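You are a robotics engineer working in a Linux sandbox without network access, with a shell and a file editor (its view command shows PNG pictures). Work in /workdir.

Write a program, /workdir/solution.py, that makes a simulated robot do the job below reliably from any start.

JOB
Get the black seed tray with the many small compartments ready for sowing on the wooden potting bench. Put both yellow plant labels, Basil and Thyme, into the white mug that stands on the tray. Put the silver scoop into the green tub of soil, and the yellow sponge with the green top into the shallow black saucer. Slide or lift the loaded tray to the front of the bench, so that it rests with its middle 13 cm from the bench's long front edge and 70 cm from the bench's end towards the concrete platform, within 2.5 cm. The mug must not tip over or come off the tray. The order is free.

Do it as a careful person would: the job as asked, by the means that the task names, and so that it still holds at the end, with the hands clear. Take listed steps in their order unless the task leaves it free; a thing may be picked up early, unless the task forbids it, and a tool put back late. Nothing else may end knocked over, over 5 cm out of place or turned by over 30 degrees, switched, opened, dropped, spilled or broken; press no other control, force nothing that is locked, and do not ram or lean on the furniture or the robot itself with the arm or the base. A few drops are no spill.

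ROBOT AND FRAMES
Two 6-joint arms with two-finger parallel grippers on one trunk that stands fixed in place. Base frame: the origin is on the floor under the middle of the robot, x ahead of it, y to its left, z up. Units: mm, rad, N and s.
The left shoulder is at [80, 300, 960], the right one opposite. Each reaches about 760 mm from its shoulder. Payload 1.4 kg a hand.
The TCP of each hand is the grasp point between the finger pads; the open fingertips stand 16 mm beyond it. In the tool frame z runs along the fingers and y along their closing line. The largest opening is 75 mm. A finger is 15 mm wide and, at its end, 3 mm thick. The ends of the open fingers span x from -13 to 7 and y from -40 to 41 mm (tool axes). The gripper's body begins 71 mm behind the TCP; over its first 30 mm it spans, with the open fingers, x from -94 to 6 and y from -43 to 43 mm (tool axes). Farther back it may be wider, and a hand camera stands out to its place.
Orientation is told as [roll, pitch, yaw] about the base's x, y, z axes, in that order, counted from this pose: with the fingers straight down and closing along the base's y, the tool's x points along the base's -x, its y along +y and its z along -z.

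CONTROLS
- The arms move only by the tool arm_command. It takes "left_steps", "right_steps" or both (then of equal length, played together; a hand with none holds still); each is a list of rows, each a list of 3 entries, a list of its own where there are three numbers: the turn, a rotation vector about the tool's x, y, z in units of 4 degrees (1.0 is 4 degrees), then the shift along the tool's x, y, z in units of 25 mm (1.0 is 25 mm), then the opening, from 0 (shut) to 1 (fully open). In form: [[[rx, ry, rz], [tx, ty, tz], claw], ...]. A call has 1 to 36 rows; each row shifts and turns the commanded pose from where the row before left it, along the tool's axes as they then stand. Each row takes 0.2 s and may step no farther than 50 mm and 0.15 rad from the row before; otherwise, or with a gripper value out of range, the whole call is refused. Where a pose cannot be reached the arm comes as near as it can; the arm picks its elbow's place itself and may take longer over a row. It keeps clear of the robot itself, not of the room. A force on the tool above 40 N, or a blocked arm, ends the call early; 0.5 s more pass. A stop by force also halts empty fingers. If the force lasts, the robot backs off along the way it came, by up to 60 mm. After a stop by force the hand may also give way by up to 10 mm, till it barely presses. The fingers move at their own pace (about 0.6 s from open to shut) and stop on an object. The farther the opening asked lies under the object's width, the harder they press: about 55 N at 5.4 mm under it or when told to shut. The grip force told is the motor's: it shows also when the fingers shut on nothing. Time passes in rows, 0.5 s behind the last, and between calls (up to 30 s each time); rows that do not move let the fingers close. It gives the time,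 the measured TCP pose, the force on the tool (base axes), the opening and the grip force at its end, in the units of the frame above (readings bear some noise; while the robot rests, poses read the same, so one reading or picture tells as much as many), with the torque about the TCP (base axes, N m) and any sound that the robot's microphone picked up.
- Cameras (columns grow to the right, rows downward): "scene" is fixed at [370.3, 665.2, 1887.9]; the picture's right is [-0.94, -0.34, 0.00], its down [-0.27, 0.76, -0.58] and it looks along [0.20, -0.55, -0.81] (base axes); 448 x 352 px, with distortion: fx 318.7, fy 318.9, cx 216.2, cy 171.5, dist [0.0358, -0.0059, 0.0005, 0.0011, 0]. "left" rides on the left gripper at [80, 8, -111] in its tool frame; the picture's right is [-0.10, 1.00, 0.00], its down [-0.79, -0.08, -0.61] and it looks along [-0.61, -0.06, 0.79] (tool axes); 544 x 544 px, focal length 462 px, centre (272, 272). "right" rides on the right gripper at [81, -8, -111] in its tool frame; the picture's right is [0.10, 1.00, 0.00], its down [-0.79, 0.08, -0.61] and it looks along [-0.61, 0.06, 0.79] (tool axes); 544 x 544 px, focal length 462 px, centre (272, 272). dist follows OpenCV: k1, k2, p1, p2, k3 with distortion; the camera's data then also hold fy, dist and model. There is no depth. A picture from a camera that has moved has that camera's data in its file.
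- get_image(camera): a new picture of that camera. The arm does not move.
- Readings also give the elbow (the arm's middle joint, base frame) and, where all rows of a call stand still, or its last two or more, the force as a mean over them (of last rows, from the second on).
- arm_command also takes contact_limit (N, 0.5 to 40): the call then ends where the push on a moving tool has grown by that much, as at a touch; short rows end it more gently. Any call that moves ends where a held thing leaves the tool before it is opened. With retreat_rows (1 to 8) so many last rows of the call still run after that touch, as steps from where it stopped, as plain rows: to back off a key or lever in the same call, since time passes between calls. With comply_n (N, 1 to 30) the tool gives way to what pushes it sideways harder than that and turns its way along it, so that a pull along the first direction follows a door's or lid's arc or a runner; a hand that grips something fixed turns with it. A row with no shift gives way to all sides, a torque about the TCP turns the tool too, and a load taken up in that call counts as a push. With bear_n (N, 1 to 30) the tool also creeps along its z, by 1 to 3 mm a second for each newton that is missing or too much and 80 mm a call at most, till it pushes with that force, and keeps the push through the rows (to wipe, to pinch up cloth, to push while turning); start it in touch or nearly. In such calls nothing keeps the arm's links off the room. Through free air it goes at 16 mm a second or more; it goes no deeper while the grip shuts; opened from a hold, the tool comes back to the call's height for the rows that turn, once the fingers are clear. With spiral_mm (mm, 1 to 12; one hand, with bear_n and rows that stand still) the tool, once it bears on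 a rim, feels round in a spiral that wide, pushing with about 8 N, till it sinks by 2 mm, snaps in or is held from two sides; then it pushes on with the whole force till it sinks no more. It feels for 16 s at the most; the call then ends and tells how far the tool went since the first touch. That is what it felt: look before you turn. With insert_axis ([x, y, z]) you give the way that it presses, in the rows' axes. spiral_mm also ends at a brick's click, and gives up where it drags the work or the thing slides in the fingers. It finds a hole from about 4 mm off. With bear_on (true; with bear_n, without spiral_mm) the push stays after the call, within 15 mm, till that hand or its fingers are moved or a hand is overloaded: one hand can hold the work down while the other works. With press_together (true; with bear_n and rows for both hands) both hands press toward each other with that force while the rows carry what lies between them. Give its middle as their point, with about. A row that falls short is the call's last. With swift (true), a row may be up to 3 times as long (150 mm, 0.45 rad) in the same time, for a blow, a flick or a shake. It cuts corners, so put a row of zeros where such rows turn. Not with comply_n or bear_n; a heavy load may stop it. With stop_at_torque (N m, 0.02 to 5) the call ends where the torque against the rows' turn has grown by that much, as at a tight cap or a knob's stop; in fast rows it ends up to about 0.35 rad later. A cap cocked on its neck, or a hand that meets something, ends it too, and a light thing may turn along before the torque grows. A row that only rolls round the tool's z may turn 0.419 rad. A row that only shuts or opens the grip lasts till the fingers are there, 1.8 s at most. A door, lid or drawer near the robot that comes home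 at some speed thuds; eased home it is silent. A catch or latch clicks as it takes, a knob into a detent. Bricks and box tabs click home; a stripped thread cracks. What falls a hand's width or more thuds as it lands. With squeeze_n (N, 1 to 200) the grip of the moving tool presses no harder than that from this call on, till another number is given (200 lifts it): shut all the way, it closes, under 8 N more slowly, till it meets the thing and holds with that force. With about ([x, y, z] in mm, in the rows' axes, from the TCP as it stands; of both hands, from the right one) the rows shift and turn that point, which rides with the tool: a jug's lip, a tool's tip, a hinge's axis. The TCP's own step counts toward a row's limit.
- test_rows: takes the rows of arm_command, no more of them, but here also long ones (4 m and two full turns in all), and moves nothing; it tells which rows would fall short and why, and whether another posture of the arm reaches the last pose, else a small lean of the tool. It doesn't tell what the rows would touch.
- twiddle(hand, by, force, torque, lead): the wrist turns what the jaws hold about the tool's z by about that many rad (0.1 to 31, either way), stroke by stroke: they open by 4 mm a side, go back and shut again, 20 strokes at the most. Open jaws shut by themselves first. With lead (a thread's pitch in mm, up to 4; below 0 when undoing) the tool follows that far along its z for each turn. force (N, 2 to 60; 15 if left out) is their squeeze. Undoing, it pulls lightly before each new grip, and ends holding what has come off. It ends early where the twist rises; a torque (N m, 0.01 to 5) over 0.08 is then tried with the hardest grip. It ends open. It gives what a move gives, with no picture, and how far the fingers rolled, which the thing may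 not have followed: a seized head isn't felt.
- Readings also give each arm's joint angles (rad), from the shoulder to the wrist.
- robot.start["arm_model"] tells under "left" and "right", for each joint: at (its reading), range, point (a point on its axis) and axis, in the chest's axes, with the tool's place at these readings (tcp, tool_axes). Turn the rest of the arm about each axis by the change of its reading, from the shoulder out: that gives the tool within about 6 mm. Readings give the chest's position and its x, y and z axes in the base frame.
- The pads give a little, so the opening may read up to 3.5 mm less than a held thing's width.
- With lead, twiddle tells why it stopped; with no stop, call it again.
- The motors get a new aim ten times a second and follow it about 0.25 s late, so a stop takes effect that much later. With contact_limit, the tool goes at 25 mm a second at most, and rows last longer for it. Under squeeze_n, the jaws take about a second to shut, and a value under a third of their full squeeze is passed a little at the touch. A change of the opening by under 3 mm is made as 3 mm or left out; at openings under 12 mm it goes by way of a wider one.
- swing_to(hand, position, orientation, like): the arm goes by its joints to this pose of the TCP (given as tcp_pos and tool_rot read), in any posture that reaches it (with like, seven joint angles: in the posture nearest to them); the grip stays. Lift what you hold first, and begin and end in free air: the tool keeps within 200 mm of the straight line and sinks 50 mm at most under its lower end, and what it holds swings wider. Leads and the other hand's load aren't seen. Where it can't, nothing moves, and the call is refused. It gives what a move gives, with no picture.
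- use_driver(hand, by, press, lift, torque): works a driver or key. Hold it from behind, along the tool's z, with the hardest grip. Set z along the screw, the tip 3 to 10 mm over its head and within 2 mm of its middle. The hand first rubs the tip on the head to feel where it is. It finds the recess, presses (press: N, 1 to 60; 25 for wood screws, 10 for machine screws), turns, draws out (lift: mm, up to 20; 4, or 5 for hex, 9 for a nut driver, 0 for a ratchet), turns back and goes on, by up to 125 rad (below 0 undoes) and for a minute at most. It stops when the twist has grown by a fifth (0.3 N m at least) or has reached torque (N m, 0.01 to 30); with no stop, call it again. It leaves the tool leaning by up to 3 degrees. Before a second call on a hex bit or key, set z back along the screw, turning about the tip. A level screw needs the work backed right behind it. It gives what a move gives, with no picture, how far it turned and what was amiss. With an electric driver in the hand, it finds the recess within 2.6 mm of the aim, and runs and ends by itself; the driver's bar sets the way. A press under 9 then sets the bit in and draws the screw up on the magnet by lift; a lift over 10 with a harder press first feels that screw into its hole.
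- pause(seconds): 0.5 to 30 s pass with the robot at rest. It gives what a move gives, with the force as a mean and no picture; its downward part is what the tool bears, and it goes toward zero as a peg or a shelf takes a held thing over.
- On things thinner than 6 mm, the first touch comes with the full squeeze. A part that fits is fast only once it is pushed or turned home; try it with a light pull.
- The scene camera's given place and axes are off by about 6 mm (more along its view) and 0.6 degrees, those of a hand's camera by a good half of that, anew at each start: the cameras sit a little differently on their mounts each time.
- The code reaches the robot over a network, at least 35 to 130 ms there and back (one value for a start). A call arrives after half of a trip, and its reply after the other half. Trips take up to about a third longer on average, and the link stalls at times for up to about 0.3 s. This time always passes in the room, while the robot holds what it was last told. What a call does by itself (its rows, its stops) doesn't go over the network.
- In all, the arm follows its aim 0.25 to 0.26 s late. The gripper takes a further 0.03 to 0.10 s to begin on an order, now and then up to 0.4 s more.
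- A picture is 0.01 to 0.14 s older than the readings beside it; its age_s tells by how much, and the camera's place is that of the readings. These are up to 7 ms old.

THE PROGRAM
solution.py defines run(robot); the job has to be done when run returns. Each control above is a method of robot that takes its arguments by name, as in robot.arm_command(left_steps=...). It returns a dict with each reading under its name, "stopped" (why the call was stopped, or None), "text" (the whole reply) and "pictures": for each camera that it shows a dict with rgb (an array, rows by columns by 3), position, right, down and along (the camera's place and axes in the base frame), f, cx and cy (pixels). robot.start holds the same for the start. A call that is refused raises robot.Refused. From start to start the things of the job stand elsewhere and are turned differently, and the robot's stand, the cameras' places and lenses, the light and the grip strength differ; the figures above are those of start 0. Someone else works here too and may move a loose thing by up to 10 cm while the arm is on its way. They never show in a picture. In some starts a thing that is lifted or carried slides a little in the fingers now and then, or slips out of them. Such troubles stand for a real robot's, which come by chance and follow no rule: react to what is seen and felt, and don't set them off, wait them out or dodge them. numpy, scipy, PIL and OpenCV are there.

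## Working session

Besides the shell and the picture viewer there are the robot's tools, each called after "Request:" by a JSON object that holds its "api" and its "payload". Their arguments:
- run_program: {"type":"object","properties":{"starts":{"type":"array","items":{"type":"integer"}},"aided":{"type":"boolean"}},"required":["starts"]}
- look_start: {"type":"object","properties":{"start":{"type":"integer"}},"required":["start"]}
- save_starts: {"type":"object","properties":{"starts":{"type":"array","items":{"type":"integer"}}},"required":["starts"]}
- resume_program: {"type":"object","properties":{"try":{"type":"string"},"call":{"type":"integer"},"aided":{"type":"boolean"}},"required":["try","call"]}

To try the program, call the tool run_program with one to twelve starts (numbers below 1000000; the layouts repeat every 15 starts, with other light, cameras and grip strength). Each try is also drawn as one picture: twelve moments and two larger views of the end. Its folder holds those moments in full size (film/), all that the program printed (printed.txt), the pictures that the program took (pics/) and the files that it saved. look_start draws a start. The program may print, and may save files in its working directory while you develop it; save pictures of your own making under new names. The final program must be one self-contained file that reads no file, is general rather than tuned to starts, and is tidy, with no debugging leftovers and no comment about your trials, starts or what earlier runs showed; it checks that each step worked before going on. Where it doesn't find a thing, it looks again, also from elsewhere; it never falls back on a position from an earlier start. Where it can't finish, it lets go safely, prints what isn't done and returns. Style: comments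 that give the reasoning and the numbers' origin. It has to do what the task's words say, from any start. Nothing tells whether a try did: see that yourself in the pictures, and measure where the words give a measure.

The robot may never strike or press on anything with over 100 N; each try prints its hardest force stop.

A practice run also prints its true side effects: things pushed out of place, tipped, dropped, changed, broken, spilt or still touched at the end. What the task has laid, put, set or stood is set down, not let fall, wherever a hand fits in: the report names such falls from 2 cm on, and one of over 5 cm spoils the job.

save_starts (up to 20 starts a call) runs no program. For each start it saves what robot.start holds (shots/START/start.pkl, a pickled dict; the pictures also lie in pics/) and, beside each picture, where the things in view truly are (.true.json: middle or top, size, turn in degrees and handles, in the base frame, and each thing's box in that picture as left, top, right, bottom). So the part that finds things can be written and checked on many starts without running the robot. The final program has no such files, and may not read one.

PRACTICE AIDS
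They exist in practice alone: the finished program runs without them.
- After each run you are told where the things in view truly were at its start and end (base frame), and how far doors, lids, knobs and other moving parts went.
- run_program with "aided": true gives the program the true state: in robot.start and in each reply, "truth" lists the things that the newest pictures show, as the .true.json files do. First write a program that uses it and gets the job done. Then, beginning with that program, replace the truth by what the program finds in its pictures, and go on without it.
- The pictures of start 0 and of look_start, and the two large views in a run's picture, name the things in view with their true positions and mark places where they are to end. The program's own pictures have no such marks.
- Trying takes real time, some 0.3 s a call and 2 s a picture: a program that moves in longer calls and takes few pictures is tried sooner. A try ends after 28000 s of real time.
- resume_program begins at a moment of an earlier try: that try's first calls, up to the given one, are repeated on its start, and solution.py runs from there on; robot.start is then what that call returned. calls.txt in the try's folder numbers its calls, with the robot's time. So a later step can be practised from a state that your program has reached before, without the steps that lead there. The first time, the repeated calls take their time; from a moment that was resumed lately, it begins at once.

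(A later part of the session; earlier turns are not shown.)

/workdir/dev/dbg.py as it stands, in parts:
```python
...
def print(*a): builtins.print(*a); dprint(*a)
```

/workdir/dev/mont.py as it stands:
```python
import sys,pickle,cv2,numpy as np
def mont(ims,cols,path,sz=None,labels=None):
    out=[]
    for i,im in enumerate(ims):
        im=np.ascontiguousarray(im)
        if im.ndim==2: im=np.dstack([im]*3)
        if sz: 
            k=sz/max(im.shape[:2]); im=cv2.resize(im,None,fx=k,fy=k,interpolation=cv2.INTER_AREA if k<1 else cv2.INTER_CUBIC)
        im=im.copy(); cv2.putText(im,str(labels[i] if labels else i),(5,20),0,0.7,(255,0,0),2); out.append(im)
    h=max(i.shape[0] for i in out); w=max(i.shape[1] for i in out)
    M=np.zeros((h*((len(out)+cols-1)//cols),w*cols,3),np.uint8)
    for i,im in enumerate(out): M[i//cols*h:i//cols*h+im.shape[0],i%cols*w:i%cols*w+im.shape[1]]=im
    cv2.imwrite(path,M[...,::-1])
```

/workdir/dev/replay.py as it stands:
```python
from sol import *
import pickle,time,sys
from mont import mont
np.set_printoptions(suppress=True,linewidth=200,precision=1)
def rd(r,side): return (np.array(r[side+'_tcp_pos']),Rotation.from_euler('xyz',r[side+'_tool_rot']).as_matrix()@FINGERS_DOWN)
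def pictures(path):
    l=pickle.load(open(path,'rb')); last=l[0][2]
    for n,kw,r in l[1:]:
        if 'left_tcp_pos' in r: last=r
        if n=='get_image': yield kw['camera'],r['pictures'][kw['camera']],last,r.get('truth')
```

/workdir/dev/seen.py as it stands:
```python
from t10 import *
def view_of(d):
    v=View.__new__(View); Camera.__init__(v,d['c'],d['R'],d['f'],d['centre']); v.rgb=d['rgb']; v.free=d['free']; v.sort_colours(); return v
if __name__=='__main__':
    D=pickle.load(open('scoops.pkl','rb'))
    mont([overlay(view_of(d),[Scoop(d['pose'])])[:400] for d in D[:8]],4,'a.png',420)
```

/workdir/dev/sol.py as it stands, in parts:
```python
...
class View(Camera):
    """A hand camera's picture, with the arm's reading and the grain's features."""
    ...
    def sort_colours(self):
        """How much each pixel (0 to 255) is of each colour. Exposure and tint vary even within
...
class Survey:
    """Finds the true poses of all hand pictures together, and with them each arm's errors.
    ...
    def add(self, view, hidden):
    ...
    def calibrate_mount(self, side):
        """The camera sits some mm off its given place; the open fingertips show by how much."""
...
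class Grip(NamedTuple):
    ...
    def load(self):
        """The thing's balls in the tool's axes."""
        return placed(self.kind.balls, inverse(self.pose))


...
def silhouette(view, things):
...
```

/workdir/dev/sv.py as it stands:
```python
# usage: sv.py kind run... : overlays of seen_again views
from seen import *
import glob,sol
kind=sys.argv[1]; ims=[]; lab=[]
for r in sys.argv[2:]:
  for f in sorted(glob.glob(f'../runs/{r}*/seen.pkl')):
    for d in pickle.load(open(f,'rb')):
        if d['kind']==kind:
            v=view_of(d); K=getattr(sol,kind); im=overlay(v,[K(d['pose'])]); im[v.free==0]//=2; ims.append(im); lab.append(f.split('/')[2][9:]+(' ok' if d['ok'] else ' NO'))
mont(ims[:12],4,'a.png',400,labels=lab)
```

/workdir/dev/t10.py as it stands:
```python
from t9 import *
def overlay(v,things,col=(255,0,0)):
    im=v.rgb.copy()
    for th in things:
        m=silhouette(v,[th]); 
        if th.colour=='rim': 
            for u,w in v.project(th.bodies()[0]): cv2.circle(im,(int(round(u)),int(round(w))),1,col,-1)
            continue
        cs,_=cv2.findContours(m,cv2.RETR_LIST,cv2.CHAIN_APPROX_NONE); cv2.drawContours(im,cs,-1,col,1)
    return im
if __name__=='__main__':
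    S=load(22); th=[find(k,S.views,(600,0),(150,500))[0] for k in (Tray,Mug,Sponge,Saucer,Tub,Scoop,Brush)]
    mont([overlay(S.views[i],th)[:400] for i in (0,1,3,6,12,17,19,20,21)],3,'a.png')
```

Request:
{"api": "run_program", "payload": {"starts": [35,36,37,38,39,40,41,42,43,44], "aided": true}}

```text
start 35: the program ran to its end; ended at 1826 s after 792 calls; force stops 0; side effects: none; picture: runs/015_start35/film.png
truly, at the start (base frame, mm): plant label middle [510.0, -170.0, 883.0], turned 0.0 degrees; enamel mug middle [584.0, 56.0, 970.0], turned 0.0 degrees; plant label middle [503.0, -194.0, 881.0], turned 8.0 degrees; soil scoop middle [495.0, 390.0, 901.0], turned 90.0 degrees; green soil tub middle [657.0, 426.0, 926.0], turned 92.0 degrees; sponge middle [607.0, -197.0, 896.0]; black pot saucer middle [630.0, -350.0, 892.0], turned 0.0 degrees; seed tray middle [589.0, 101.0, 905.0], turned 6.0 degrees; potting bench top top [760.0, -130.0, 880.0], turned -90.0 degrees; hand brush middle [540.0, -550.0, 919.0], turned -88.0 degrees; left potting bench drawer middle [680.0, 193.0, 741.0], slid to 0.0 (shut 0.0, open 385.0); right potting bench drawer middle [680.0, -452.0, 741.0], slid to -0.0 (shut 0.0, open 385.0)
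truly, at the end (base frame, mm): plant label middle [570.0, -128.0, 977.0], turned -22.0 degrees; enamel mug middle [587.0, -126.0, 970.0], turned 1.0 degrees; soil scoop middle [651.0, 463.0, 952.0], turned 110.0 degrees; green soil tub middle [657.0, 426.0, 926.0], turned 92.0 degrees; sponge middle [622.0, -236.0, 913.0]; black pot saucer middle [631.0, -360.0, 892.0], turned 1.0 degrees; seed tray middle [591.0, -81.0, 905.0], turned 7.0 degrees; potting bench top top [760.0, -130.0, 880.0], turned -90.0 degrees; hand brush middle [540.0, -550.0, 919.0], turned -88.0 degrees
truly, parts that move: left potting bench drawer slides from 0 (shut) to 385 (open) mm: 0 at the start, 0 to 0 on the way, 0 at the end; right potting bench drawer slides from 0 (shut) to 385 (open) mm: -0 at the start, -0 to -0 on the way, -0 at the end; desk fan speed dial turns from 0 (shut) to 120 (open) degrees: 0 at the start, 0 to 0 on the way, 0 at the end; desk fan vanes turns from 0 (shut) to 180 (open) degrees: 0 at the start, 0 to 0 on the way, 0 at the end; small spray bottle trigger turns from 0 (shut) to 20 (open) degrees: -0 at the start, -0 to -0 on the way, -0 at the end
Looking again, as the right arm was stopped: stopped in row 25 (right hand): the held thing left the tool; the commanded pose is now the measured one.
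Looking again, as the sponge could not be gripped.
Looking again, as the sponge could not be gripped.
Looking again, as the sponge could not be gripped.
Looking again, as the sponge could not be gripped.
Not done: the sponge is not in the saucer.

start 36: the simulator could not run this start; take another

start 37: the simulator could not run this start; take another

start 38: the program ran to its end; ended at 599 s after 271 calls; force stops 0; side effects: none; picture: runs/015_start38/film.png
truly, at the start (base frame, mm): plant label middle [509.0, -170.0, 883.0], turned -2.0 degrees; enamel mug middle [645.0, 35.0, 970.0], turned 0.0 degrees; plant label middle [520.0, -230.0, 881.0], turned 0.0 degrees; soil scoop middle [495.0, 390.0, 901.0], turned 90.0 degrees; green soil tub middle [650.0, 410.0, 926.0], turned 0.0 degrees; sponge middle [650.0, -200.0, 896.0]; black pot saucer middle [630.0, -350.0, 892.0], turned 0.0 degrees; seed tray middle [650.0, 80.0, 905.0], turned 6.0 degrees; potting bench top top [760.0, -130.0, 880.0], turned -90.0 degrees; hand brush middle [540.0, -550.0, 919.0], turned -88.0 degrees; left potting bench drawer middle [680.0, 193.0, 741.0], slid to 0.0 (shut 0.0, open 385.0); right potting bench drawer middle [680.0, -452.0, 741.0], slid to -0.0 (shut 0.0, open 385.0)
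truly, at the end (base frame, mm): plant label middle [573.0, -130.0, 977.0], turned -81.0 degrees; enamel mug middle [591.0, -125.0, 970.0], turned 2.0 degrees; plant label middle [571.0, -124.0, 978.0], turned -93.0 degrees; soil scoop middle [638.0, 444.0, 952.0], turned 98.0 degrees; green soil tub middle [650.0, 410.0, 926.0], turned 0.0 degrees; sponge middle [635.0, -349.0, 900.0]; black pot saucer middle [630.0, -350.0, 892.0], turned 0.0 degrees; seed tray middle [593.0, -76.0, 905.0], turned 9.0 degrees; hand brush middle [540.0, -550.0, 919.0], turned -88.0 degrees
truly, parts that move: left potting bench drawer slides from 0 (shut) to 385 (open) mm: 0 at the start, 0 to 0 on the way, 0 at the end; right potting bench drawer slides from 0 (shut) to 385 (open) mm: -0 at the start, -0 to -0 on the way, -0 at the end; desk fan vanes turns from 0 (shut) to 180 (open) degrees: 0 at the start, 0 to 0 on the way, 0 at the end; small spray bottle trigger turns from 0 (shut) to 20 (open) degrees: -0 at the start, -0 to -0 on the way, -0 at the end; desk fan speed dial turns from 0 (shut) to 120 (open) degrees: 0 at the start, 0 to 0 on the way, 0 at the end
The job is done.

start 39: the program ran to its end; ended at 771 s after 337 calls; force stops 0; side effects: none; picture: runs/015_start39/film.png
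truly, at the start (base frame, mm): plant label middle [562.0, -170.0, 883.0], turned 3.0 degrees; enamel mug middle [630.0, 54.0, 970.0], turned 0.0 degrees; plant label middle [545.0, -223.0, 881.0], turned -16.0 degrees; soil scoop middle [545.0, 390.0, 901.0], turned 90.0 degrees; green soil tub middle [710.0, 370.0, 926.0], turned 1.0 degrees; sponge middle [706.0, -110.0, 896.0]; black pot saucer middle [680.0, -350.0, 892.0], turned 0.0 degrees; seed tray middle [635.0, 99.0, 905.0], turned 6.0 degrees; potting bench top top [810.0, -130.0, 880.0], turned -90.0 degrees; hand brush middle [590.0, -550.0, 919.0], turned -88.0 degrees; left potting bench drawer middle [730.0, 193.0, 741.0], slid to 0.0 (shut 0.0, open 385.0); right potting bench drawer middle [730.0, -452.0, 741.0], slid to -0.0 (shut 0.0, open 385.0)
truly, at the end (base frame, mm): plant label middle [612.0, -133.0, 977.0], turned -100.0 degrees; enamel mug middle [629.0, -130.0, 970.0], turned 8.0 degrees; plant label middle [610.0, -131.0, 977.0], turned -102.0 degrees; soil scoop middle [686.0, 393.0, 951.0], turned 121.0 degrees; green soil tub middle [710.0, 370.0, 926.0], turned 1.0 degrees; sponge middle [676.0, -352.0, 900.0]; black pot saucer middle [680.0, -350.0, 892.0], turned 0.0 degrees; seed tray middle [628.0, -84.0, 905.0], turned 13.0 degrees; hand brush middle [590.0, -550.0, 919.0], turned -88.0 degrees
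truly, parts that move: left potting bench drawer slides from 0 (shut) to 385 (open) mm: 0 at the start, 0 to 0 on the way, 0 at the end; right potting bench drawer slides from 0 (shut) to 385 (open) mm: -0 at the start, -0 to -0 on the way, -0 at the end; small spray bottle trigger turns from 0 (shut) to 20 (open) degrees: -0 at the start, -0 to -0 on the way, -0 at the end; desk fan speed dial turns from 0 (shut) to 120 (open) degrees: 0 at the start, 0 to 0 on the way, 0 at the end
The job is done.

start 40: the program ran to its end; ended at 885 s after 407 calls; force stops 0; side effects: none; picture: runs/015_start40/film.png
truly, at the start (base frame, mm): plant label middle [509.0, -120.0, 883.0], turned -2.0 degrees; enamel mug middle [645.0, 85.0, 970.0], turned 0.0 degrees; plant label middle [520.0, -180.0, 881.0], turned 0.0 degrees; soil scoop middle [495.0, 440.0, 901.0], turned 90.0 degrees; green soil tub middle [650.0, 460.0, 926.0], turned 0.0 degrees; sponge middle [650.0, -150.0, 896.0]; black pot saucer middle [630.0, -300.0, 892.0], turned 0.0 degrees; seed tray middle [650.0, 130.0, 905.0], turned 6.0 degrees; potting bench top top [760.0, -80.0, 880.0], turned -90.0 degrees; hand brush middle [540.0, -500.0, 919.0], turned -88.0 degrees; left potting bench drawer middle [680.0, 243.0, 741.0], slid to 0.0 (shut 0.0, open 385.0); right potting bench drawer middle [680.0, -402.0, 741.0], slid to -0.0 (shut 0.0, open 385.0)
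truly, at the end (base frame, mm): enamel mug middle [588.0, -81.0, 970.0], turned 0.0 degrees; plant label middle [569.0, -78.0, 977.0], turned -100.0 degrees; soil scoop middle [495.0, 440.0, 901.0], turned 90.0 degrees; green soil tub middle [650.0, 460.0, 926.0], turned 0.0 degrees; sponge middle [638.0, -300.0, 900.0]; black pot saucer middle [630.0, -300.0, 892.0], turned 0.0 degrees; seed tray middle [593.0, -35.0, 905.0], turned 6.0 degrees; potting bench top top [760.0, -80.0, 880.0], turned -90.0 degrees; hand brush middle [540.0, -500.0, 919.0], turned -88.0 degrees
truly, parts that move: left potting bench drawer slides from 0 (shut) to 385 (open) mm: 0 at the start, 0 to 0 on the way, 0 at the end; right potting bench drawer slides from 0 (shut) to 385 (open) mm: -0 at the start, -0 to -0 on the way, -0 at the end; desk fan speed dial turns from 0 (shut) to 120 (open) degrees: 0 at the start, 0 to 0 on the way, 0 at the end; desk fan vanes turns from 0 (shut) to 180 (open) degrees: 0 at the start, 0 to 0 on the way, 0 at the end; small spray bottle trigger turns from 0 (shut) to 20 (open) degrees: -0 at the start, -0 to -0 on the way, -0 at the end
Looking again, as the scoop was not found.
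Looking again, as the scoop was not found.
Looking again, as the scoop was not found.
Looking again, as the scoop was not found.
Not done: the scoop is not in the tub.

start 41: the program ran to its end; ended at 1028 s after 452 calls; force stops 0; side effects: none; picture: runs/015_start41/film.png
truly, at the start (base frame, mm): plant label middle [510.0, -170.0, 884.0], turned 0.0 degrees; enamel mug middle [595.0, 43.0, 970.0], turned 0.0 degrees; plant label middle [519.0, -202.0, 881.0], turned 6.0 degrees; soil scoop middle [490.0, 443.0, 901.0], turned 86.0 degrees; green soil tub middle [678.0, 423.0, 926.0], turned -179.0 degrees; sponge middle [693.0, -132.0, 896.0]; black pot saucer middle [630.0, -350.0, 892.0], turned 0.0 degrees; seed tray middle [600.0, 88.0, 905.0], turned 6.0 degrees; potting bench top top [760.0, -130.0, 880.0], turned -90.0 degrees; hand brush middle [540.0, -550.0, 919.0], turned -88.0 degrees; left potting bench drawer middle [680.0, 193.0, 741.0], slid to 0.0 (shut 0.0, open 385.0); right potting bench drawer middle [680.0, -452.0, 741.0], slid to -0.0 (shut 0.0, open 385.0)
truly, at the end (base frame, mm): plant label middle [572.0, -126.0, 977.0], turned -13.0 degrees; enamel mug middle [584.0, -122.0, 970.0], turned 0.0 degrees; plant label middle [562.0, -121.0, 981.0], turned -45.0 degrees; soil scoop middle [667.0, 457.0, 952.0], turned 103.0 degrees; green soil tub middle [678.0, 423.0, 926.0], turned -179.0 degrees; sponge middle [628.0, -349.0, 900.0]; black pot saucer middle [630.0, -350.0, 892.0], turned 0.0 degrees; seed tray middle [587.0, -80.0, 905.0], turned 7.0 degrees; potting bench top top [760.0, -130.0, 880.0], turned -90.0 degrees; hand brush middle [540.0, -550.0, 919.0], turned -88.0 degrees
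truly, parts that move: left potting bench drawer slides from 0 (shut) to 385 (open) mm: 0 at the start, 0 to 0 on the way, 0 at the end; right potting bench drawer slides from 0 (shut) to 385 (open) mm: -0 at the start, -0 to -0 on the way, -0 at the end; desk fan vanes turns from 0 (shut) to 180 (open) degrees: 0 at the start, 0 to 0 on the way, 0 at the end; desk fan speed dial turns from 0 (shut) to 120 (open) degrees: 0 at the start, 0 to 0 on the way, 0 at the end; small spray bottle trigger turns from 0 (shut) to 20 (open) degrees: -0 at the start, -0 to -0 on the way, -0 at the end
Looking again, as the right arm was stopped: stopped in row 6 (right hand): the held thing left the tool; the commanded pose is now the measured one.
Looking again, as the label is out of reach.
Looking again, as the label is out of reach.
Looking again, as the label was not found.
Not done: the labels are not both in the mug.

start 42: the program ran to its end; ended at 1108 s after 487 calls; force stops 0; side effects: none; picture: runs/015_start42/film.png
truly, at the start (base frame, mm): plant label middle [510.0, -170.0, 883.0], turned 0.0 degrees; enamel mug middle [645.0, 35.0, 970.0], turned 0.0 degrees; plant label middle [552.0, -164.0, 881.0], turned 145.0 degrees; soil scoop middle [495.0, 390.0, 901.0], turned 90.0 degrees; green soil tub middle [658.0, 458.0, 926.0], turned 79.0 degrees; sponge middle [676.0, -192.0, 896.0]; black pot saucer middle [630.0, -350.0, 892.0], turned 0.0 degrees; seed tray middle [650.0, 80.0, 905.0], turned 6.0 degrees; potting bench top top [760.0, -130.0, 880.0], turned -90.0 degrees; hand brush middle [540.0, -550.0, 919.0], turned -88.0 degrees; left potting bench drawer middle [680.0, 193.0, 741.0], slid to 0.0 (shut 0.0, open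 385.0); right potting bench drawer middle [680.0, -452.0, 741.0], slid to -0.0 (shut 0.0, open 385.0)
truly, at the end (base frame, mm): plant label middle [564.0, -122.0, 976.0], turned -117.0 degrees; enamel mug middle [582.0, -124.0, 970.0], turned 2.0 degrees; plant label middle [563.0, -131.0, 983.0], turned -65.0 degrees; soil scoop middle [495.0, 390.0, 901.0], turned 90.0 degrees; green soil tub middle [658.0, 458.0, 926.0], turned 79.0 degrees; sponge middle [633.0, -350.0, 900.0]; black pot saucer middle [630.0, -350.0, 892.0], turned 0.0 degrees; seed tray middle [584.0, -77.0, 905.0], turned 9.0 degrees; hand brush middle [540.0, -550.0, 919.0], turned -88.0 degrees
truly, parts that move: left potting bench drawer slides from 0 (shut) to 385 (open) mm: 0 at the start, 0 to 0 on the way, 0 at the end; right potting bench drawer slides from 0 (shut) to 385 (open) mm: -0 at the start, -0 to -0 on the way, -0 at the end; desk fan speed dial turns from 0 (shut) to 120 (open) degrees: 0 at the start, 0 to 0 on the way, 0 at the end; desk fan vanes turns from 0 (shut) to 180 (open) degrees: 0 at the start, 0 to 0 on the way, 0 at the end; small spray bottle trigger turns from 0 (shut) to 20 (open) degrees: -0 at the start, -0 to -0 on the way, -0 at the end
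Looking again, as the scoop was not found.
Looking again, as the scoop was not found.
Looking again, as the scoop was not found.
Looking again, as the scoop was not found.
Not done: the scoop is not in the tub.

start 43: the program ran to its end; ended at 754 s after 324 calls; force stops 0; side effects: none; picture: runs/015_start43/film.png
truly, at the start (base frame, mm): plant label middle [510.0, -120.0, 883.0], turned 0.0 degrees; enamel mug middle [576.0, 90.0, 970.0], turned 0.0 degrees; plant label middle [494.0, -144.0, 881.0], turned -110.0 degrees; soil scoop middle [491.0, 409.0, 901.0], turned -88.0 degrees; green soil tub middle [664.0, 456.0, 926.0], turned -75.0 degrees; sponge middle [641.0, -93.0, 896.0]; black pot saucer middle [630.0, -300.0, 892.0], turned 0.0 degrees; seed tray middle [581.0, 135.0, 905.0], turned 6.0 degrees; potting bench top top [760.0, -80.0, 880.0], turned -90.0 degrees; hand brush middle [540.0, -500.0, 919.0], turned -88.0 degrees; left potting bench drawer middle [680.0, 243.0, 741.0], slid to 0.0 (shut 0.0, open 385.0); right potting bench drawer middle [680.0, -402.0, 741.0], slid to -0.0 (shut 0.0, open 385.0)
truly, at the end (base frame, mm): plant label middle [560.0, -69.0, 976.0], turned -103.0 degrees; enamel mug middle [579.0, -71.0, 970.0], turned 0.0 degrees; plant label middle [559.0, -77.0, 981.0], turned -70.0 degrees; soil scoop middle [700.0, 414.0, 954.0], turned -88.0 degrees; green soil tub middle [703.0, 452.0, 926.0], turned -76.0 degrees; sponge middle [635.0, -300.0, 900.0]; black pot saucer middle [630.0, -300.0, 892.0], turned 0.0 degrees; seed tray middle [584.0, -26.0, 905.0], turned 5.0 degrees; potting bench top top [760.0, -80.0, 880.0], turned -90.0 degrees; hand brush middle [540.0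, -500.0, 919.0], turned -88.0 degrees
truly, parts that move: left potting bench drawer slides from 0 (shut) to 385 (open) mm: 0 at the start, 0 to 0 on the way, 0 at the end; right potting bench drawer slides from 0 (shut) to 385 (open) mm: -0 at the start, -0 to -0 on the way, -0 at the end; desk fan speed dial turns from 0 (shut) to 120 (open) degrees: 0 at the start, 0 to 0 on the way, 0 at the end; desk fan vanes turns from 0 (shut) to 180 (open) degrees: 0 at the start, 0 to 0 on the way, 0 at the end; small spray bottle trigger turns from 0 (shut) to 20 (open) degrees: -0 at the start, -0 to -0 on the way, -0 at the end
Looking again, as the tub is not where it was.
The job is done.

start 44: the program ran to its end; ended at 820 s after 360 calls; force stops 0; side effects: none; picture: runs/015_start44/film.png
truly, at the start (base frame, mm): plant label middle [510.0, -220.0, 882.0], turned -1.0 degrees; enamel mug middle [582.0, -12.0, 970.0], turned 0.0 degrees; plant label middle [531.0, -256.0, 881.0], turned 151.0 degrees; soil scoop middle [497.0, 340.0, 901.0], turned 90.0 degrees; green soil tub middle [663.0, 351.0, 926.0], turned 167.0 degrees; sponge middle [665.0, -195.0, 896.0]; black pot saucer middle [669.0, -416.0, 892.0], turned 176.0 degrees; seed tray middle [587.0, 33.0, 905.0], turned 6.0 degrees; potting bench top top [760.0, -180.0, 880.0], turned -90.0 degrees; left potting bench drawer middle [680.0, 143.0, 741.0], slid to 0.0 (shut 0.0, open 385.0); hand brush middle [540.0, -600.0, 919.0], turned -88.0 degrees; right potting bench drawer middle [680.0, -502.0, 741.0], slid to -0.0 (shut 0.0, open 385.0)
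truly, at the end (base frame, mm): plant label middle [566.0, -173.0, 976.0], turned -114.0 degrees; enamel mug middle [584.0, -174.0, 970.0], turned 1.0 degrees; plant label middle [564.0, -180.0, 982.0], turned -76.0 degrees; soil scoop middle [659.0, 392.0, 953.0], turned 84.0 degrees; green soil tub middle [663.0, 351.0, 926.0], turned 167.0 degrees; sponge middle [672.0, -417.0, 900.0]; black pot saucer middle [669.0, -416.0, 892.0], turned 176.0 degrees; seed tray middle [588.0, -129.0, 905.0], turned 7.0 degrees; potting bench top top [760.0, -180.0, 880.0], turned -90.0 degrees; hand brush middle [540.0, -600.0, 919.0], turned -88.0 degrees
truly, parts that move: left potting bench drawer slides from 0 (shut) to 385 (open) mm: 0 at the start, 0 to 0 on the way, 0 at the end; right potting bench drawer slides from 0 (shut) to 385 (open) mm: -0 at the start, -0 to -0 on the way, -0 at the end; small spray bottle trigger turns from 0 (shut) to 20 (open) degrees: -0 at the start, -0 to -0 on the way, -0 at the end; desk fan speed dial turns from 0 (shut) to 120 (open) degrees: 0 at the start, 0 to 0 on the way, 0 at the end; desk fan vanes turns from 0 (shut) to 180 (open) degrees: 0 at the start, 0 to 0 on the way, 0 at the end
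Looking again, as the scoop was not found.
Looking again, as the scoop was not found.
The job is done.
```

```bash
cd /workdir/dev; for s in 35 38 39 40 41 42 43 44; do echo "== $s"; grep -h "^scoop" ../runs/015_start$s/debug.txt | tr '\n' ';'; echo; done; echo; grep -n -v "^touch\|^down\|^filled\|^tub\|^brush\|^scoop\|^tray \[\|^mug" ../runs/015_start41/debug.txt | cut -c1-210 | head -50
```

```text
== 35
scoop [502.4 381.6  89.8] 0.71;scoop [502.9 381.8  89. ] 0.78;scoop [500.4 383.4  89.8] 0.74;scoop [501.9 380.9  89.5] 0.76;scoop [502.4 381.9  89. ] 0.78;scoop [499.4 382.4  89.2] 0.78;scoop None 0.0;
== 38
scoop [494.8 396.   91.8] 0.63;scoop None 0.0;
== 39
scoop [552.7 381.5  90. ] 0.66;scoop None 0.0;scoop None 0.0;
== 40
scoop None 0.0;scoop None 0.0;scoop None 0.0;scoop None 0.0;scoop None 0.0;scoop None 0.0;
== 41
scoop [479.8 445.4  88. ] 0.78;scoop [480.3 444.4  87.5] 0.8;scoop [479.3 443.9  87. ] 0.77;scoop [480.1 446.1  88.5] 0.79;scoop [480.6 443.4  87.5] 0.8;scoop None 0.0;
== 42
scoop None 0.0;scoop None 0.0;scoop None 0.0;scoop None 0.0;scoop None 0.0;scoop None 0.0;scoop None 0.0;
== 43
scoop [495. 408. 269.] 0.58;scoop [507.  408.  265.5] 0.6;scoop None 0.0;
== 44
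scoop None 0.0;scoop None 0.0;scoop [482.8 346.3  92. ] 0.36;scoop [499.  271.8  97. ] 0.4;scoop None 0.0;

1:corner [436.9 620.8   0.8] 0.0373153 21
5:sponge [ 689.6 -128.6   10.5] 0.95
6:saucer [ 627.5 -346.7    0. ] 0.96
9:labels [array([ 516.2, -200.7,   96.5]), array([ 508.9, -168.6,   93. ])] 0.96
10:plan right label [36.4  0.  16.4] [-30.   0.  -0.]
11:confirm label [-2.2  0.2 -3. ] 0.92 0.98 True
14:confirm label [ 0.1 -0.2  0.1] 0.97 0.98 True
15:shut t 145.8 true [ 507.2 -130.9  897.5] read-aim [ 0.1 -2.4  2.8] [-0.2 -0.2 -0.1] roll -0.3 F [-3.3, -0.7, -0.3] open 61.2 14.2 None []
16:hold 61.2 [ 0.   0.  -3.5] 0.75 0.79
17:hold 61.2 [  6.5   4.  -28. ] 0.29 0.17
18:confirm mug [0.  0.4 0. ] 0.25 0.25 True
19:above t 162.0 true [ 576.2   49.7 1118. ] read-aim [ 0.1 -2.3  7.7] [ 0.3 -1.  -0.6] roll -0.2 F [0.3, -0.3, 1.5] open 61.2 14.5 None []
20:  above truth [(array([  0.,   7., 201.]), 67, [1032.0, 1130.0]), (array([ -60., -245.,    1.]), 0, [880.0, 882.0])] believed [  1.8   7.  198.2]
21:Looking again, as the right arm was stopped: stopped in row 6 (right hand): the held thing left the tool; the commanded pose is now the measured one.
22:corner [436.9 621.8   0.8] 0.036316287 22
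26:sponge [ 689.6 -129.1    9.8] 0.95
27:saucer [ 626.7 -346.9    0. ] 0.96
30:labels [array([ 516.1, -200.8,   96.2]), array([ 692.3, -121.1,  201.1])] 0.81
31:plan right label [35.  15.8 16.3] [-10.   0. -90.]
32:confirm label [0.1 0.  0. ] 0.9 0.93 True
35:confirm label [ 0.1 -0.1  0. ] 0.95 0.95 True
36:shut t 339.6 true [ 496.6 -166.1  894.7] read-aim [-1.9  2.9 13.8] [ 0.2 -1.  -0.1] roll 0.2 F [-2.3, -0.5, 5.2] open 35.4 9.7 None []
37:hold 35.4 [1.5 0.  0. ] 0.88 0.95
38:hold 35.4 [ 3. -2. -1.] 0.88 0.94
39:confirm mug [ 1.6 -0.1  0. ] 0.33 0.39 False
40:above t 356.0 true [ 573.5   63.5 1118.4] read-aim [-2.  -0.5 -0.3] [-0.5 -0.3  0.1] roll 70.3 F [-3.7, -2.6, -1.7] open 35.4 9.8 None []
41:  above truth [(array([ 0., -3., 96.]), 52, [934.0, 1018.0]), (array([ 11.,   8., 203.]), 70, [1033.0, 1133.0])] believed [ 10.    6.6 199.9]
42:inside t 363.9 true [ 572.1   63.4 1043. ] read-aim [-2.6  0.5  7.4] [-0.2 -0.5 -0.1] roll 69.4 F [0.1, -0.4, 1.9] open 35.4 10.6 None []
44:  released truth [(array([ 3., -3., 97.]), 53, [932.0, 1021.0]), (array([ -6.,   2., 101.]), 67, [926.0, 1037.0])] believed None
45:Looking again, as the label is out of reach.
46:corner [436.9 619.8   0.8] 0.032318357 21
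50:sponge [ 688.1 -129.1  190.5] 0.95
51:saucer [ 625.5 -346.7    0. ] 0.95
54:labels [array([ 694. , -124.8,  195.4])] 0.59
55:Looking again, as the label is out of reach.
56:corner [437.9 619.8   0.8] 0.037886523 22
60:sponge [ 690.1 -128.6   10. ] 0.89
61:saucer [ 627.3 -346.7    0. ] 0.95
64:labels [array([ 696.9, -123.8,  194. ])] 0.39
66:Looking again, as the label was not found.
67:corner [436.9 619.8   0.8] 0.034418162 22
71:sponge [ 688.3 -129.6   10.2] 0.95
72:saucer [ 626.  -347.2    0. ] 0.96
75:labels [array([ 692.9, -121. ,  200.8])] 0.56
76:plan right sponge [ 0.  0. 21.] [-50.   0.  -0.]
77:confirm sponge [2.4 0.8 0.2] 0.77 0.74 True
80:confirm sponge [ 2.6 -2.1  0. ] 0.72 0.78 True
81:shut t 723.3 true [ 690.2 -126.9  896.7] read-aim [-3.6  3.1 -7.6] [-0.5  0.7  0.1] roll -0.0 F [-2.6, -0.8, -2.3] open 54.1 4.9 None []
82:hold 54.1 [3. 3. 0.] 0.46 0.76
83:hold 54.1 [0. 0. 0.] 0.86 0.86
```

```bash
cd /workdir/dev; grep -n -A32 "plan right sponge" ../runs/015_start35/debug.txt | grep -v "^[0-9]*-\(tub\|brush\|scoop\|tray \[\|mug\|filled\)" | cut -c1-210 | head -50
```

```text
60:plan right sponge [ 0.  0. 26.] [-35. -10.  -0.]
61-confirm sponge [ 3.1 16.1 -1.1] 0.71 0.65 True
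62-touch t 469.1 true [ 604.2 -204.6  902.1] read-aim [-0.7 -0.3  2.1] [0.1 0.3 0.4] roll -9.2 F [8.9, 0.4, 3.7] open 75.1 0.0 None []
63-down t 471.4 true [ 605.4 -205.6  902.7] read-aim [-0.5 -0.9 -3.3] [-0.   0.3  0.1] roll -10.1 F [3.6, -0.4, -0.6] open 75.1 0.0 None []
64-confirm sponge [ 8.9 42.  -0.5] 0.42 0.7 True
65-sponge [ 605.3 -205.8   77.5] 0.96
66:plan right sponge [ 0.  0. 26.] [-35. -10.  -0.]
67-confirm sponge [ 2.2 16.4  0. ] 0.69 0.64 True
68-touch t 511.8 true [ 604.8 -206.   903.7] read-aim [-1.1 -0.8 -5.7] [-0.2  1.   0.2] roll -9.5 F [7.8, -0.8, 0.0] open 75.1 0.0 None []
69-down t 511.8 true [ 604.8 -206.   903.7] read-aim [-1.1 -0.8 -5.7] [-0.2  1.   0.2] roll -9.5 F [7.8, -0.8, 0.0] open 75.1 0.0 None []
70-confirm sponge [ 9.  43.6  0.1] 0.44 0.65 True
71-sponge [ 605.4 -205.7   77.5] 0.96
72:plan right sponge [ 0.  0. 26.] [-35. -10.  -0.]
73-confirm sponge [ 4.  19.1 -2. ] 0.66 0.67 True
74-touch t 550.1 true [ 604.4 -205.7  902.4] read-aim [ 0.1 -1.8  1.4] [ 0.3  0.  -0.1] roll -9.1 F [-5.3, -0.6, -0.1] open 75.1 0.2 None []
75-down t 552.4 true [ 605.6 -206.3  903.2] read-aim [ 0.9 -2.8 -3.6] [ 0.3  0.5 -0.2] roll -9.9 F [3.6, -0.7, 0.2] open 75.1 0.1 None []
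76-confirm sponge [ 6.2 32.5  1.5] 0.47 0.66 True
77-sponge [ 605.4 -205.7   77.8] 0.96
78:plan right sponge [ 0.  0. 26.] [-35. -10.  -0.]
79-confirm sponge [ 4.  19.2 -2.5] 0.65 0.66 True
80-touch t 594.0 true [ 605.4 -204.4  902.8] read-aim [ 0.2 -2.3  2. ] [ 0.4 -0.  -0.2] roll -9.5 F [7.3, -0.8, 2.8] open 75.1 0.0 None []
81-down t 596.7 true [ 604.9 -204.3  903.5] read-aim [-0.5 -0.  -2.7] [ 0.4  0.4 -0.1] roll -10.0 F [12.9, 0.2, 1.6] open 75.1 0.1 None []
82-confirm sponge [ 5.5 33.1  1.5] 0.46 0.64 True
83-sponge [ 605.5 -205.8   77.5] 0.96
84-Looking again, as the sponge could not be gripped.
85-corner [461.7 610.   -1. ] 0.03262814 21
89-sponge [ 602.9 -205.1   78. ] 0.93
90-saucer [ 621.6 -358.2    0. ] 0.93
93-labels [array([ 579.7, -191.6,   80. ])] 0.24
95:plan right sponge [ 0.  0. 26.] [-35. -10.  -0.]
96-confirm sponge [ 4.  17.6 -1.5] 0.72 0.66 True
97-touch t 755.0 true [ 602.  -205.3  904. ] read-aim [-2.2 -2.5 -6.8] [ 0.3  1.1 -0.4] roll -9.8 F [3.6, 0.0, -0.6] open 75.1 0.1 None []
98-down t 755.0 true [ 602.  -205.3  904. ] read-aim [-2.2 -2.5 -6.8] [ 0.3  1.1 -0.4] roll -9.8 F [3.6, 0.0, -0.6] open 75.1 0.1 None []
99-confirm sponge [ 7.5 31.5 -2. ] 0.52 0.69 True
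100-sponge [ 604.3 -204.8   77.5] 0.95
101:plan right sponge [ 0.  0. 26.] [-35. -10.  -0.]
102-confirm sponge [ 2.  16.5  0.5] 0.68 0.66 True
103-touch t 799.7 true [ 605.4 -204.   908.8] read-aim [-0.5 -2.1 -5.1] [ 0.5  1.2 -0.9] roll -10.0 F [7.1, -0.1, 0.7] open 75.1 0.0 None []
104-down t 801.0 true [ 603.9 -204.3  904.2] read-aim [-1.  -1.8 -7.4] [ 0.4  1.4 -0.7] roll -9.8 F [9.4, 0.3, 1.2] open 75.1 0.0 None []
105-confirm sponge [ 9.  43.8  1. ] 0.47 0.6 True
106-sponge [ 604.8 -204.7   77.5] 0.95
107:plan right sponge [ 0.  0. 26.] [-35. -10.  -0.]
108-confirm sponge [ 3.  18.5 -1. ] 0.65 0.67 True
109-touch t 843.2 true [ 603.3 -202.8  902.2] read-aim [ 0.8 -0.5  1.8] [ 1.   0.5 -0.5] roll -9.0 F [10.3, 0.1, 4.1] open 75.1 0.1 None []
110-down t 845.9 true [ 604.6 -204.4  905.7] read-aim [-1.   0.8 -1.1] [ 1.1  0.7 -0.8] roll -10.0 F [-5.3, 0.4, -2.2] open 75.1 0.1 None []
111-confirm sponge [ 5.5 30.   2. ] 0.5 0.65 True
112-sponge [ 604.7 -204.6   77.8] 0.96
113:plan right sponge [ 0.  0. 26.] [-35. -10.  -0.]
114-confirm sponge [ 2.2 16.4 -0.6] 0.67 0.66 True
115-touch t 889.0 true [ 603.6 -204.8  902.1] read-aim [-0.8 -3.4  2.1] [ 1.1  0.8 -1. ] roll -8.8 F [8.0, -1.1, 3.3] open 75.1 0.2 None []
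```

```bash
cd /workdir/dev; python3 - <<'EOF'
from replay import *
ims=[];lab=[]
for s in (40,42,44,43):
    P=[]
    for x in pictures(f'../runs/015_start{s}/log.pkl'):
        P.append(x[1]['rgb'])
        if len(P)==22: break
    for i in (11,12,19,20): ims.append(P[i][:400]); lab.append(f'{s}:{i}')
mont(ims,4,'a.png',400,labels=lab)
EOF
```

```text
(no output)
```

View /workdir/dev/a.png

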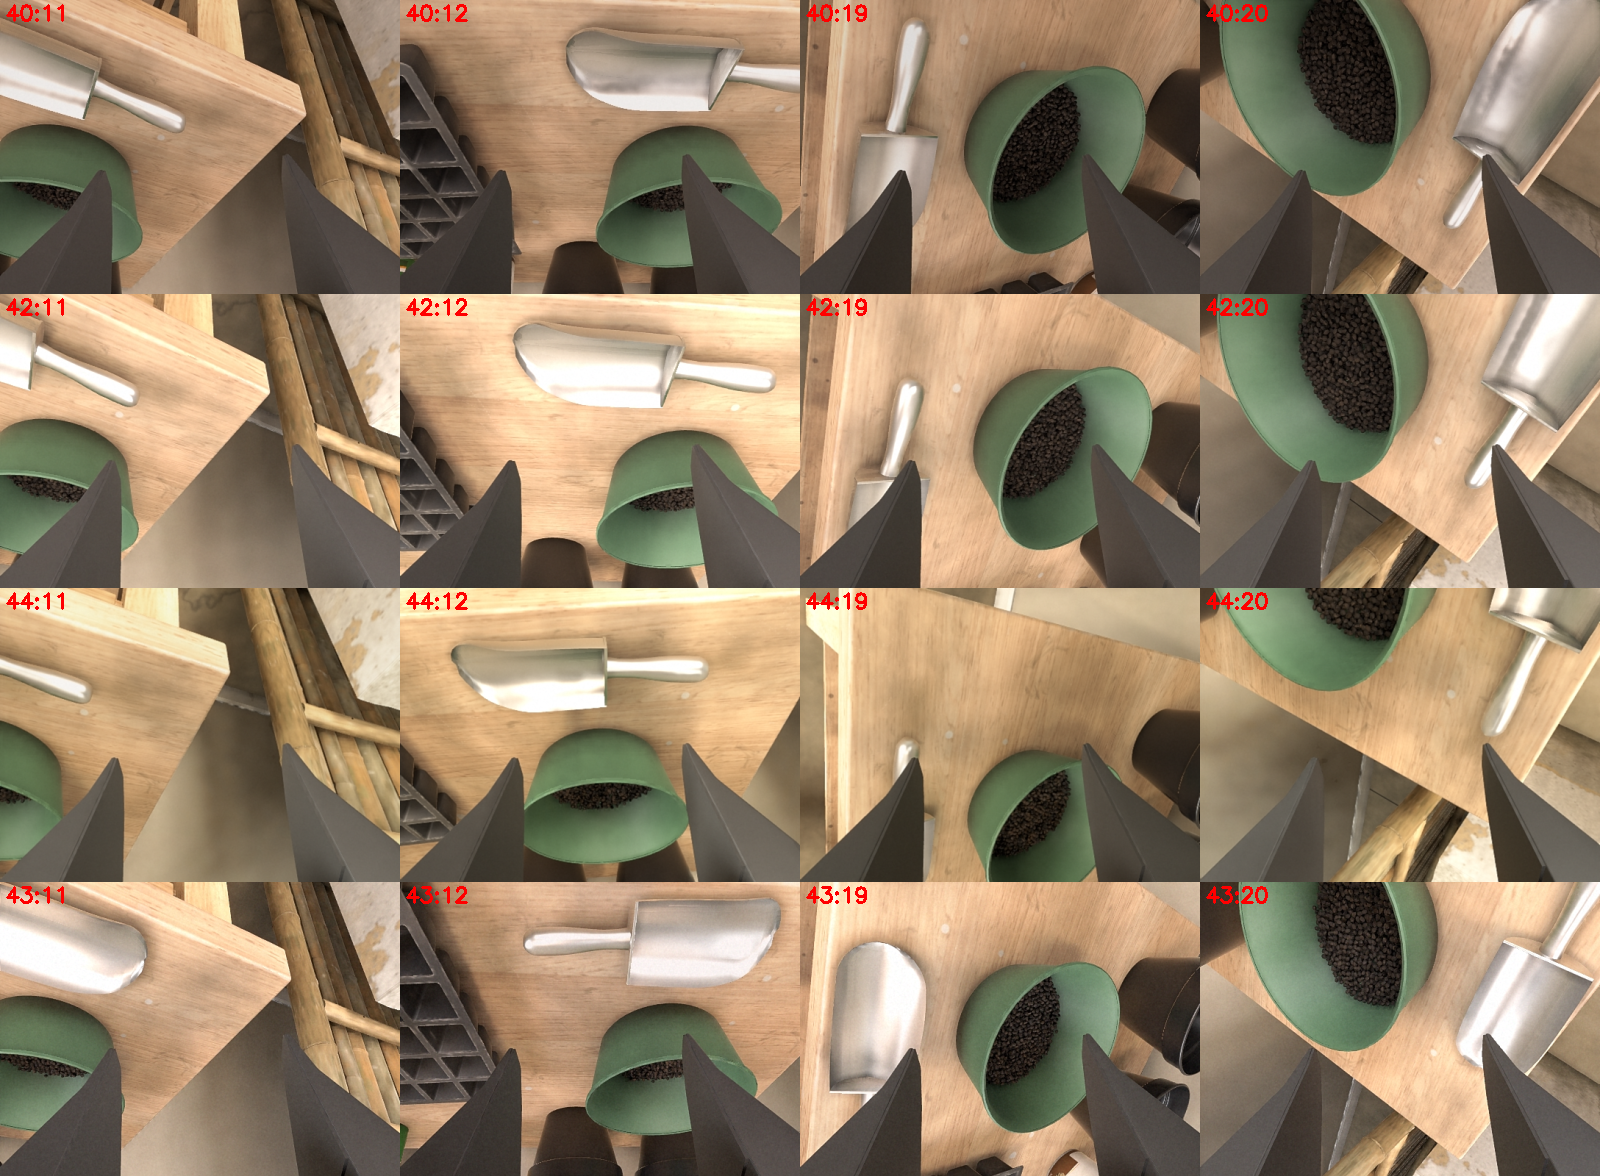

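```bash
cd /workdir/dev; rm -f S*.pkl; cat t9.py | head -20; cat > sw.py <<'EOF'
# sweeps of a run, rebuilt offline and cached (light: no likeness)
from replay import *
import sol,glob,os
sol.note=lambda *a:None
def sweeps(run):
    """index ranges of complete sweeps in a log"""
    P=list(pictures(glob.glob(f'../runs/{run}*/log.pkl')[0])); out=[]; i=0
    while i+22<=len(P):
        if all(P[i+k][0]=='right' for k in range(11)) and all(P[i+11+k][0]=='left' for k in range(11)) and P[i][2]['right_tcp_pos'][2]>1050 and P[i][2]['right_tcp_pos'][1]<-470:
            out.append(P[i:i+22]); i+=22
        else: i+=1
    return out
def build(P):
    S=Survey()
    for k,(side,pic,r,_) in enumerate(P):
        S.add(View(pic,side,rd(r,side),r[side+'_opening']),np.zeros((0,4)))
        if k in (10,21): S.calibrate_mount(side)
    return S
def cache(run,which=None):
    os.makedirs('sw',exist_ok=True)
    for n,P in enumerate(sweeps(run)):
        f=f'sw/{run}_{n}.pkl'
        if os.path.exists(f) or (which and n not in which): continue
        S=build(P); truth={}
        for x in P:
            t=x[3]; t=t['things'] if isinstance(t,dict) else (t or []); d={}
            for y in t: d.setdefault(y['name'],[]).append(y)
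            for k,v in d.items():
                if len(v)>=len(truth.get(k,[])): truth[k]=v
        for v in S.views: v.likeness=None; v.descriptors=None
        S.pairs=[]
        pickle.dump((S,truth),open(f,'wb'))
def get(name):
    S,truth=pickle.load(open(f'sw/{name}.pkl','rb'))
    for v in S.views: v.sort_colours()
    return S,truth
def overlay(v,things,col=(255,0,0)):
    im=v.rgb.copy()
    for th in things:
        m=silhouette(v,[th]); cs,_=cv2.findContours(m,cv2.RETR_LIST,cv2.CHAIN_APPROX_NONE); cv2.drawContours(im,cs,-1,col,1)
    return im
if __name__=='__main__':
    for r in sys.argv[1:]: cache(r)
EOF
(python3 sw.py 014_start30 014_start31 014_start32 014_start33 014_start34 015_start35 015_start38 > o1.txt 2>&1 &  python3 sw.py 015_start39 015_start40 015_start41 015_start42 015_start43 015_start44 > o2.txt 2>&1; wait); cat o1.txt o2.txt; ls sw | wc -l; du -sh sw
```

```text
from t6 import *
def true_pose(T,kind):
    if kind is Sponge:
        x=T['sponge'][0]; c=np.array(x['corners'])[:,:2]; e=[c[1]-c[0],c[2]-c[1]]; e=max(e,key=np.linalg.norm); return np.r_[x['centre'][:2],bearing(e)]
    nm={Saucer:'black pot saucer',Tub:'green soil tub',Scoop:'soil scoop',Tray:'seed tray',Mug:'enamel mug',Brush:'hand brush'}[kind]
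    if nm not in T: return np.zeros(3)
    x=T[nm][0]; return np.r_[x['centre'][:2],x['yaw']]
if __name__=='__main__':
  for n in map(int,sys.argv[1:]):
    S=load(n); T=truth(n); out=[]
    for kind in (Tray,Mug,Sponge,Saucer,Tub,Scoop,Brush):
        t=time.time(); th,q=find(kind,S.views,(600,0),(150,620)); tp=true_pose(T,kind)
        d=th.pose-tp; d[2]=wrap(d[2],kind.period) if kind.period else 0
        out.append('%s %.0f %.0f %.0f q%.2f %.0fs'%(kind.name,*d,q,time.time()-t))
    print(n,' | '.join(out))
49
1.3G	sw
```

```bash
cd /workdir/dev; sed -i 's/^from t10 import \*/from sw import */' seen.py plan0.py; python3 sv.py Sponge 015_start35; python3 - <<'EOF'
import cv2
im=cv2.imread('a.png'); cv2.imwrite('a.png',im[:400])
EOF
sed -n 9,45p ../runs/015_start35/debug.txt | cut -c1-200
```

```text
labels [array([ 500.7, -200.5,   96.6]), array([ 508.4, -176.6,   88.5])] 0.97
plan right label [39.3  0.  16.6] [-20.   0.  -0.]
confirm label [-0.5  1.5  0.2] 0.95 0.96 True
touch t 136.7 true [ 510.1 -136.4  896.5] read-aim [-0.2 -1.7  2. ] [ 0.   0.1 -0.2] roll -0.9 F [6.1, 1.6, 3.3] open 75.1 0.1 None []
down t 138.9 true [ 510.9 -136.8  896.9] read-aim [ 0.6 -2.1  2.6] [-0.1 -0.7 -0.2] roll -0.1 F [-6.6, -2.3, -1.7] open 75.1 0.1 None []
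confirm label [0.1 0.1 0.2] 0.87 0.87 True
shut t 142.4 true [ 511.8 -134.3  897.6] read-aim [ 0.7 -1.7  3. ] [-0.2 -0.3  0.1] roll 0.2 F [-3.0, -0.8, -0.5] open 61.3 14.2 None []
hold 61.3 [ -5.5  -4.  -29.5] 0.37 0.54
hold 61.0 [ 0.  -1.  -3.5] 0.72 0.75
confirm mug [-0.4  0.   0. ] 0.29 0.29 True
above t 162.2 true [ 572.3   48.  1120.1] read-aim [ 0.6 -3.  -1.4] [-0.   0.2 -0.1] roll 0.1 F [1.3, -0.6, 0.1] open 61.0 13.9 None []
  above truth [(array([  3.,   1., 201.]), 75, [1030.0, 1132.0]), (array([ -65., -250.,    1.]), 0, [880.0, 882.0])] believed [  3.7   5.  197.8]
inside t 169.1 true [ 571.    48.2 1031.1] read-aim [ 0.6 -1.5  7.2] [ 0.3 -0.4 -0.2] roll 0.1 F [0.3, 0.6, 2.1] open 61.0 13.7 None []
filled mug [17.9]
  released truth [(array([-1., -3., 96.]), 52, [934.0, 1019.0]), (array([ -65., -250.,    1.]), 0, [880.0, 882.0])] believed None
plan right label [35.  15.8 16.3] [-10.   0. -90.]
confirm label [ 0.  -0.1  0. ] 0.97 0.97 True
touch t 190.7 true [ 480.7 -168.2  894.2] read-aim [ 1.1  1.4 14.2] [ 0.5 -0.8  0.2] roll 0.2 F [1.9, 1.9, 5.5] open 48.3 0.1 None []
down t 190.7 true [ 480.7 -168.2  894.2] read-aim [ 1.1  1.4 14.2] [ 0.5 -0.8  0.2] roll 0.2 F [1.9, 1.9, 5.5] open 48.3 0.1 None []
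confirm label [ 0.  -0.4 -0.1] 0.95 0.96 True
shut t 194.1 true [ 481.9 -169.   894.7] read-aim [ 1.4  1.3 14.3] [ 0.7 -1.1  0.2] roll 0.2 F [-0.3, 0.2, 4.7] open 35.1 14.1 None []
hold 35.1 [ 1. -1.  1.] 0.86 0.88
Looking again, as the right arm was stopped: stopped in row 25 (right hand): the held thing left the tool; the commanded pose is now the measured one.
corner [462.7 611.   -1. ] 0.03280993 21
tray [589.4  92.3 185.2] 0.82
mug [571.8  47.7   0. ] 0.45
tub [664.9 414.8   0. ] 0.81
sponge [ 604.7 -205.1   78. ] 0.79
saucer [ 623.1 -359.5    0. ] 0.94
scoop [502.9 381.8  89. ] 0.78
brush [ 524.4 -564.2   89. ] 0.73
labels [array([ 597.6, -141.4,   30.5])] 0.78
drag label [-30.6  25.7   0. ] 35.0
confirm label [0.  0.  0.1] 0.81 0.81 True
pressed t 356.0 true [ 627.4 -125.1  896.6] read-aim [ 8.8  1.8 15.2] [ 1.  -2.7  0.3] roll 0.1 F [8.1, 2.3, 4.9] open 0.8 0.1 None []
dragged t 358.3 true [ 603.9 -103.8  896.8] read-aim [15.9 -2.6 15.6] [ 0.7 -3.9 -0.5] roll -0.5 F [6.7, 0.8, 3.7] open 0.8 0.0 None []
labels [array([ 574.2, -119.5,   31.5])] 0.98
```

View /workdir/dev/a.png

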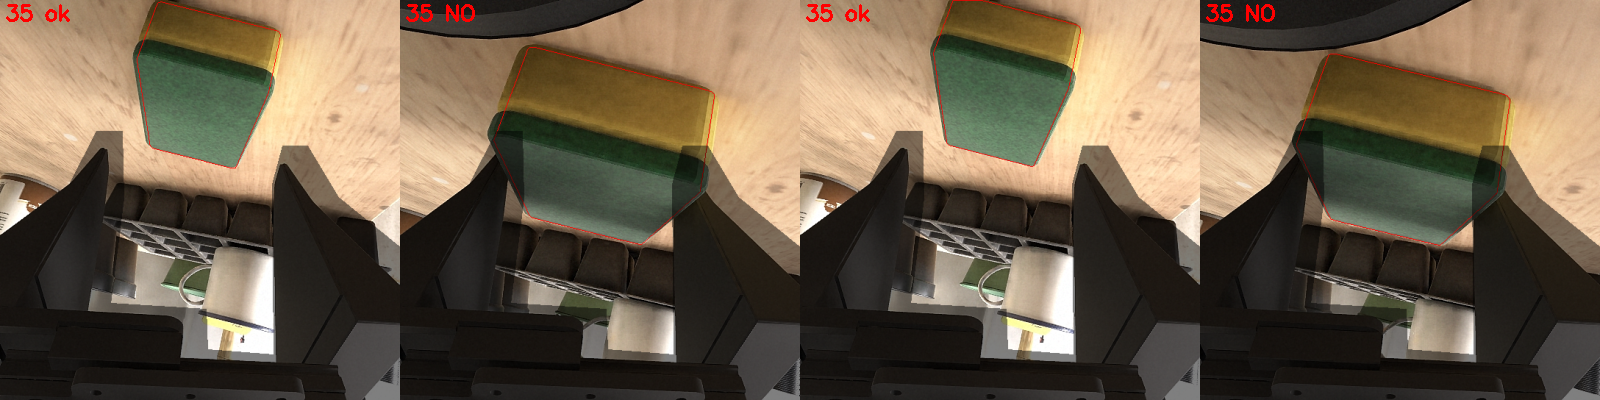

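```bash
cd /workdir/dev; cat > t15.py <<'EOF'
from seen import *
import glob
ims=[]
for r in ('015_start35','014_start30','015_start41','015_start44'):
    D=[d for d in pickle.load(open(glob.glob(f'../runs/{r}/seen.pkl')[0],'rb')) if d['kind']=='Sponge']
    D=[D[0],D[1]] if r=='015_start35' else D[-1:]
    for d in D:
        v=view_of(d); L=v.likeness
        ims+= [v.rgb[:360],np.dstack([L['yellow'],L['green'],L['wood']//2])[:360]]
    print(r,v.rgb[110,290],v.rgb[100,60],v.rgb[120,500],v.rgb[50,480])
mont(ims,4,'a.png',400)
EOF
python3 t15.py
```

```text
015_start35 [103  77  30] [153 125  98] [219 186 147] [202 164 134]
014_start30 [135 103  43] [142 111  79] [215 173 128] [198 154 114]
015_start41 [244 202 162] [247 208 175] [238 197 160] [228 183 149]
015_start44 [242 180 110] [201 151 105] [232 174 117] [238 181 125]
```

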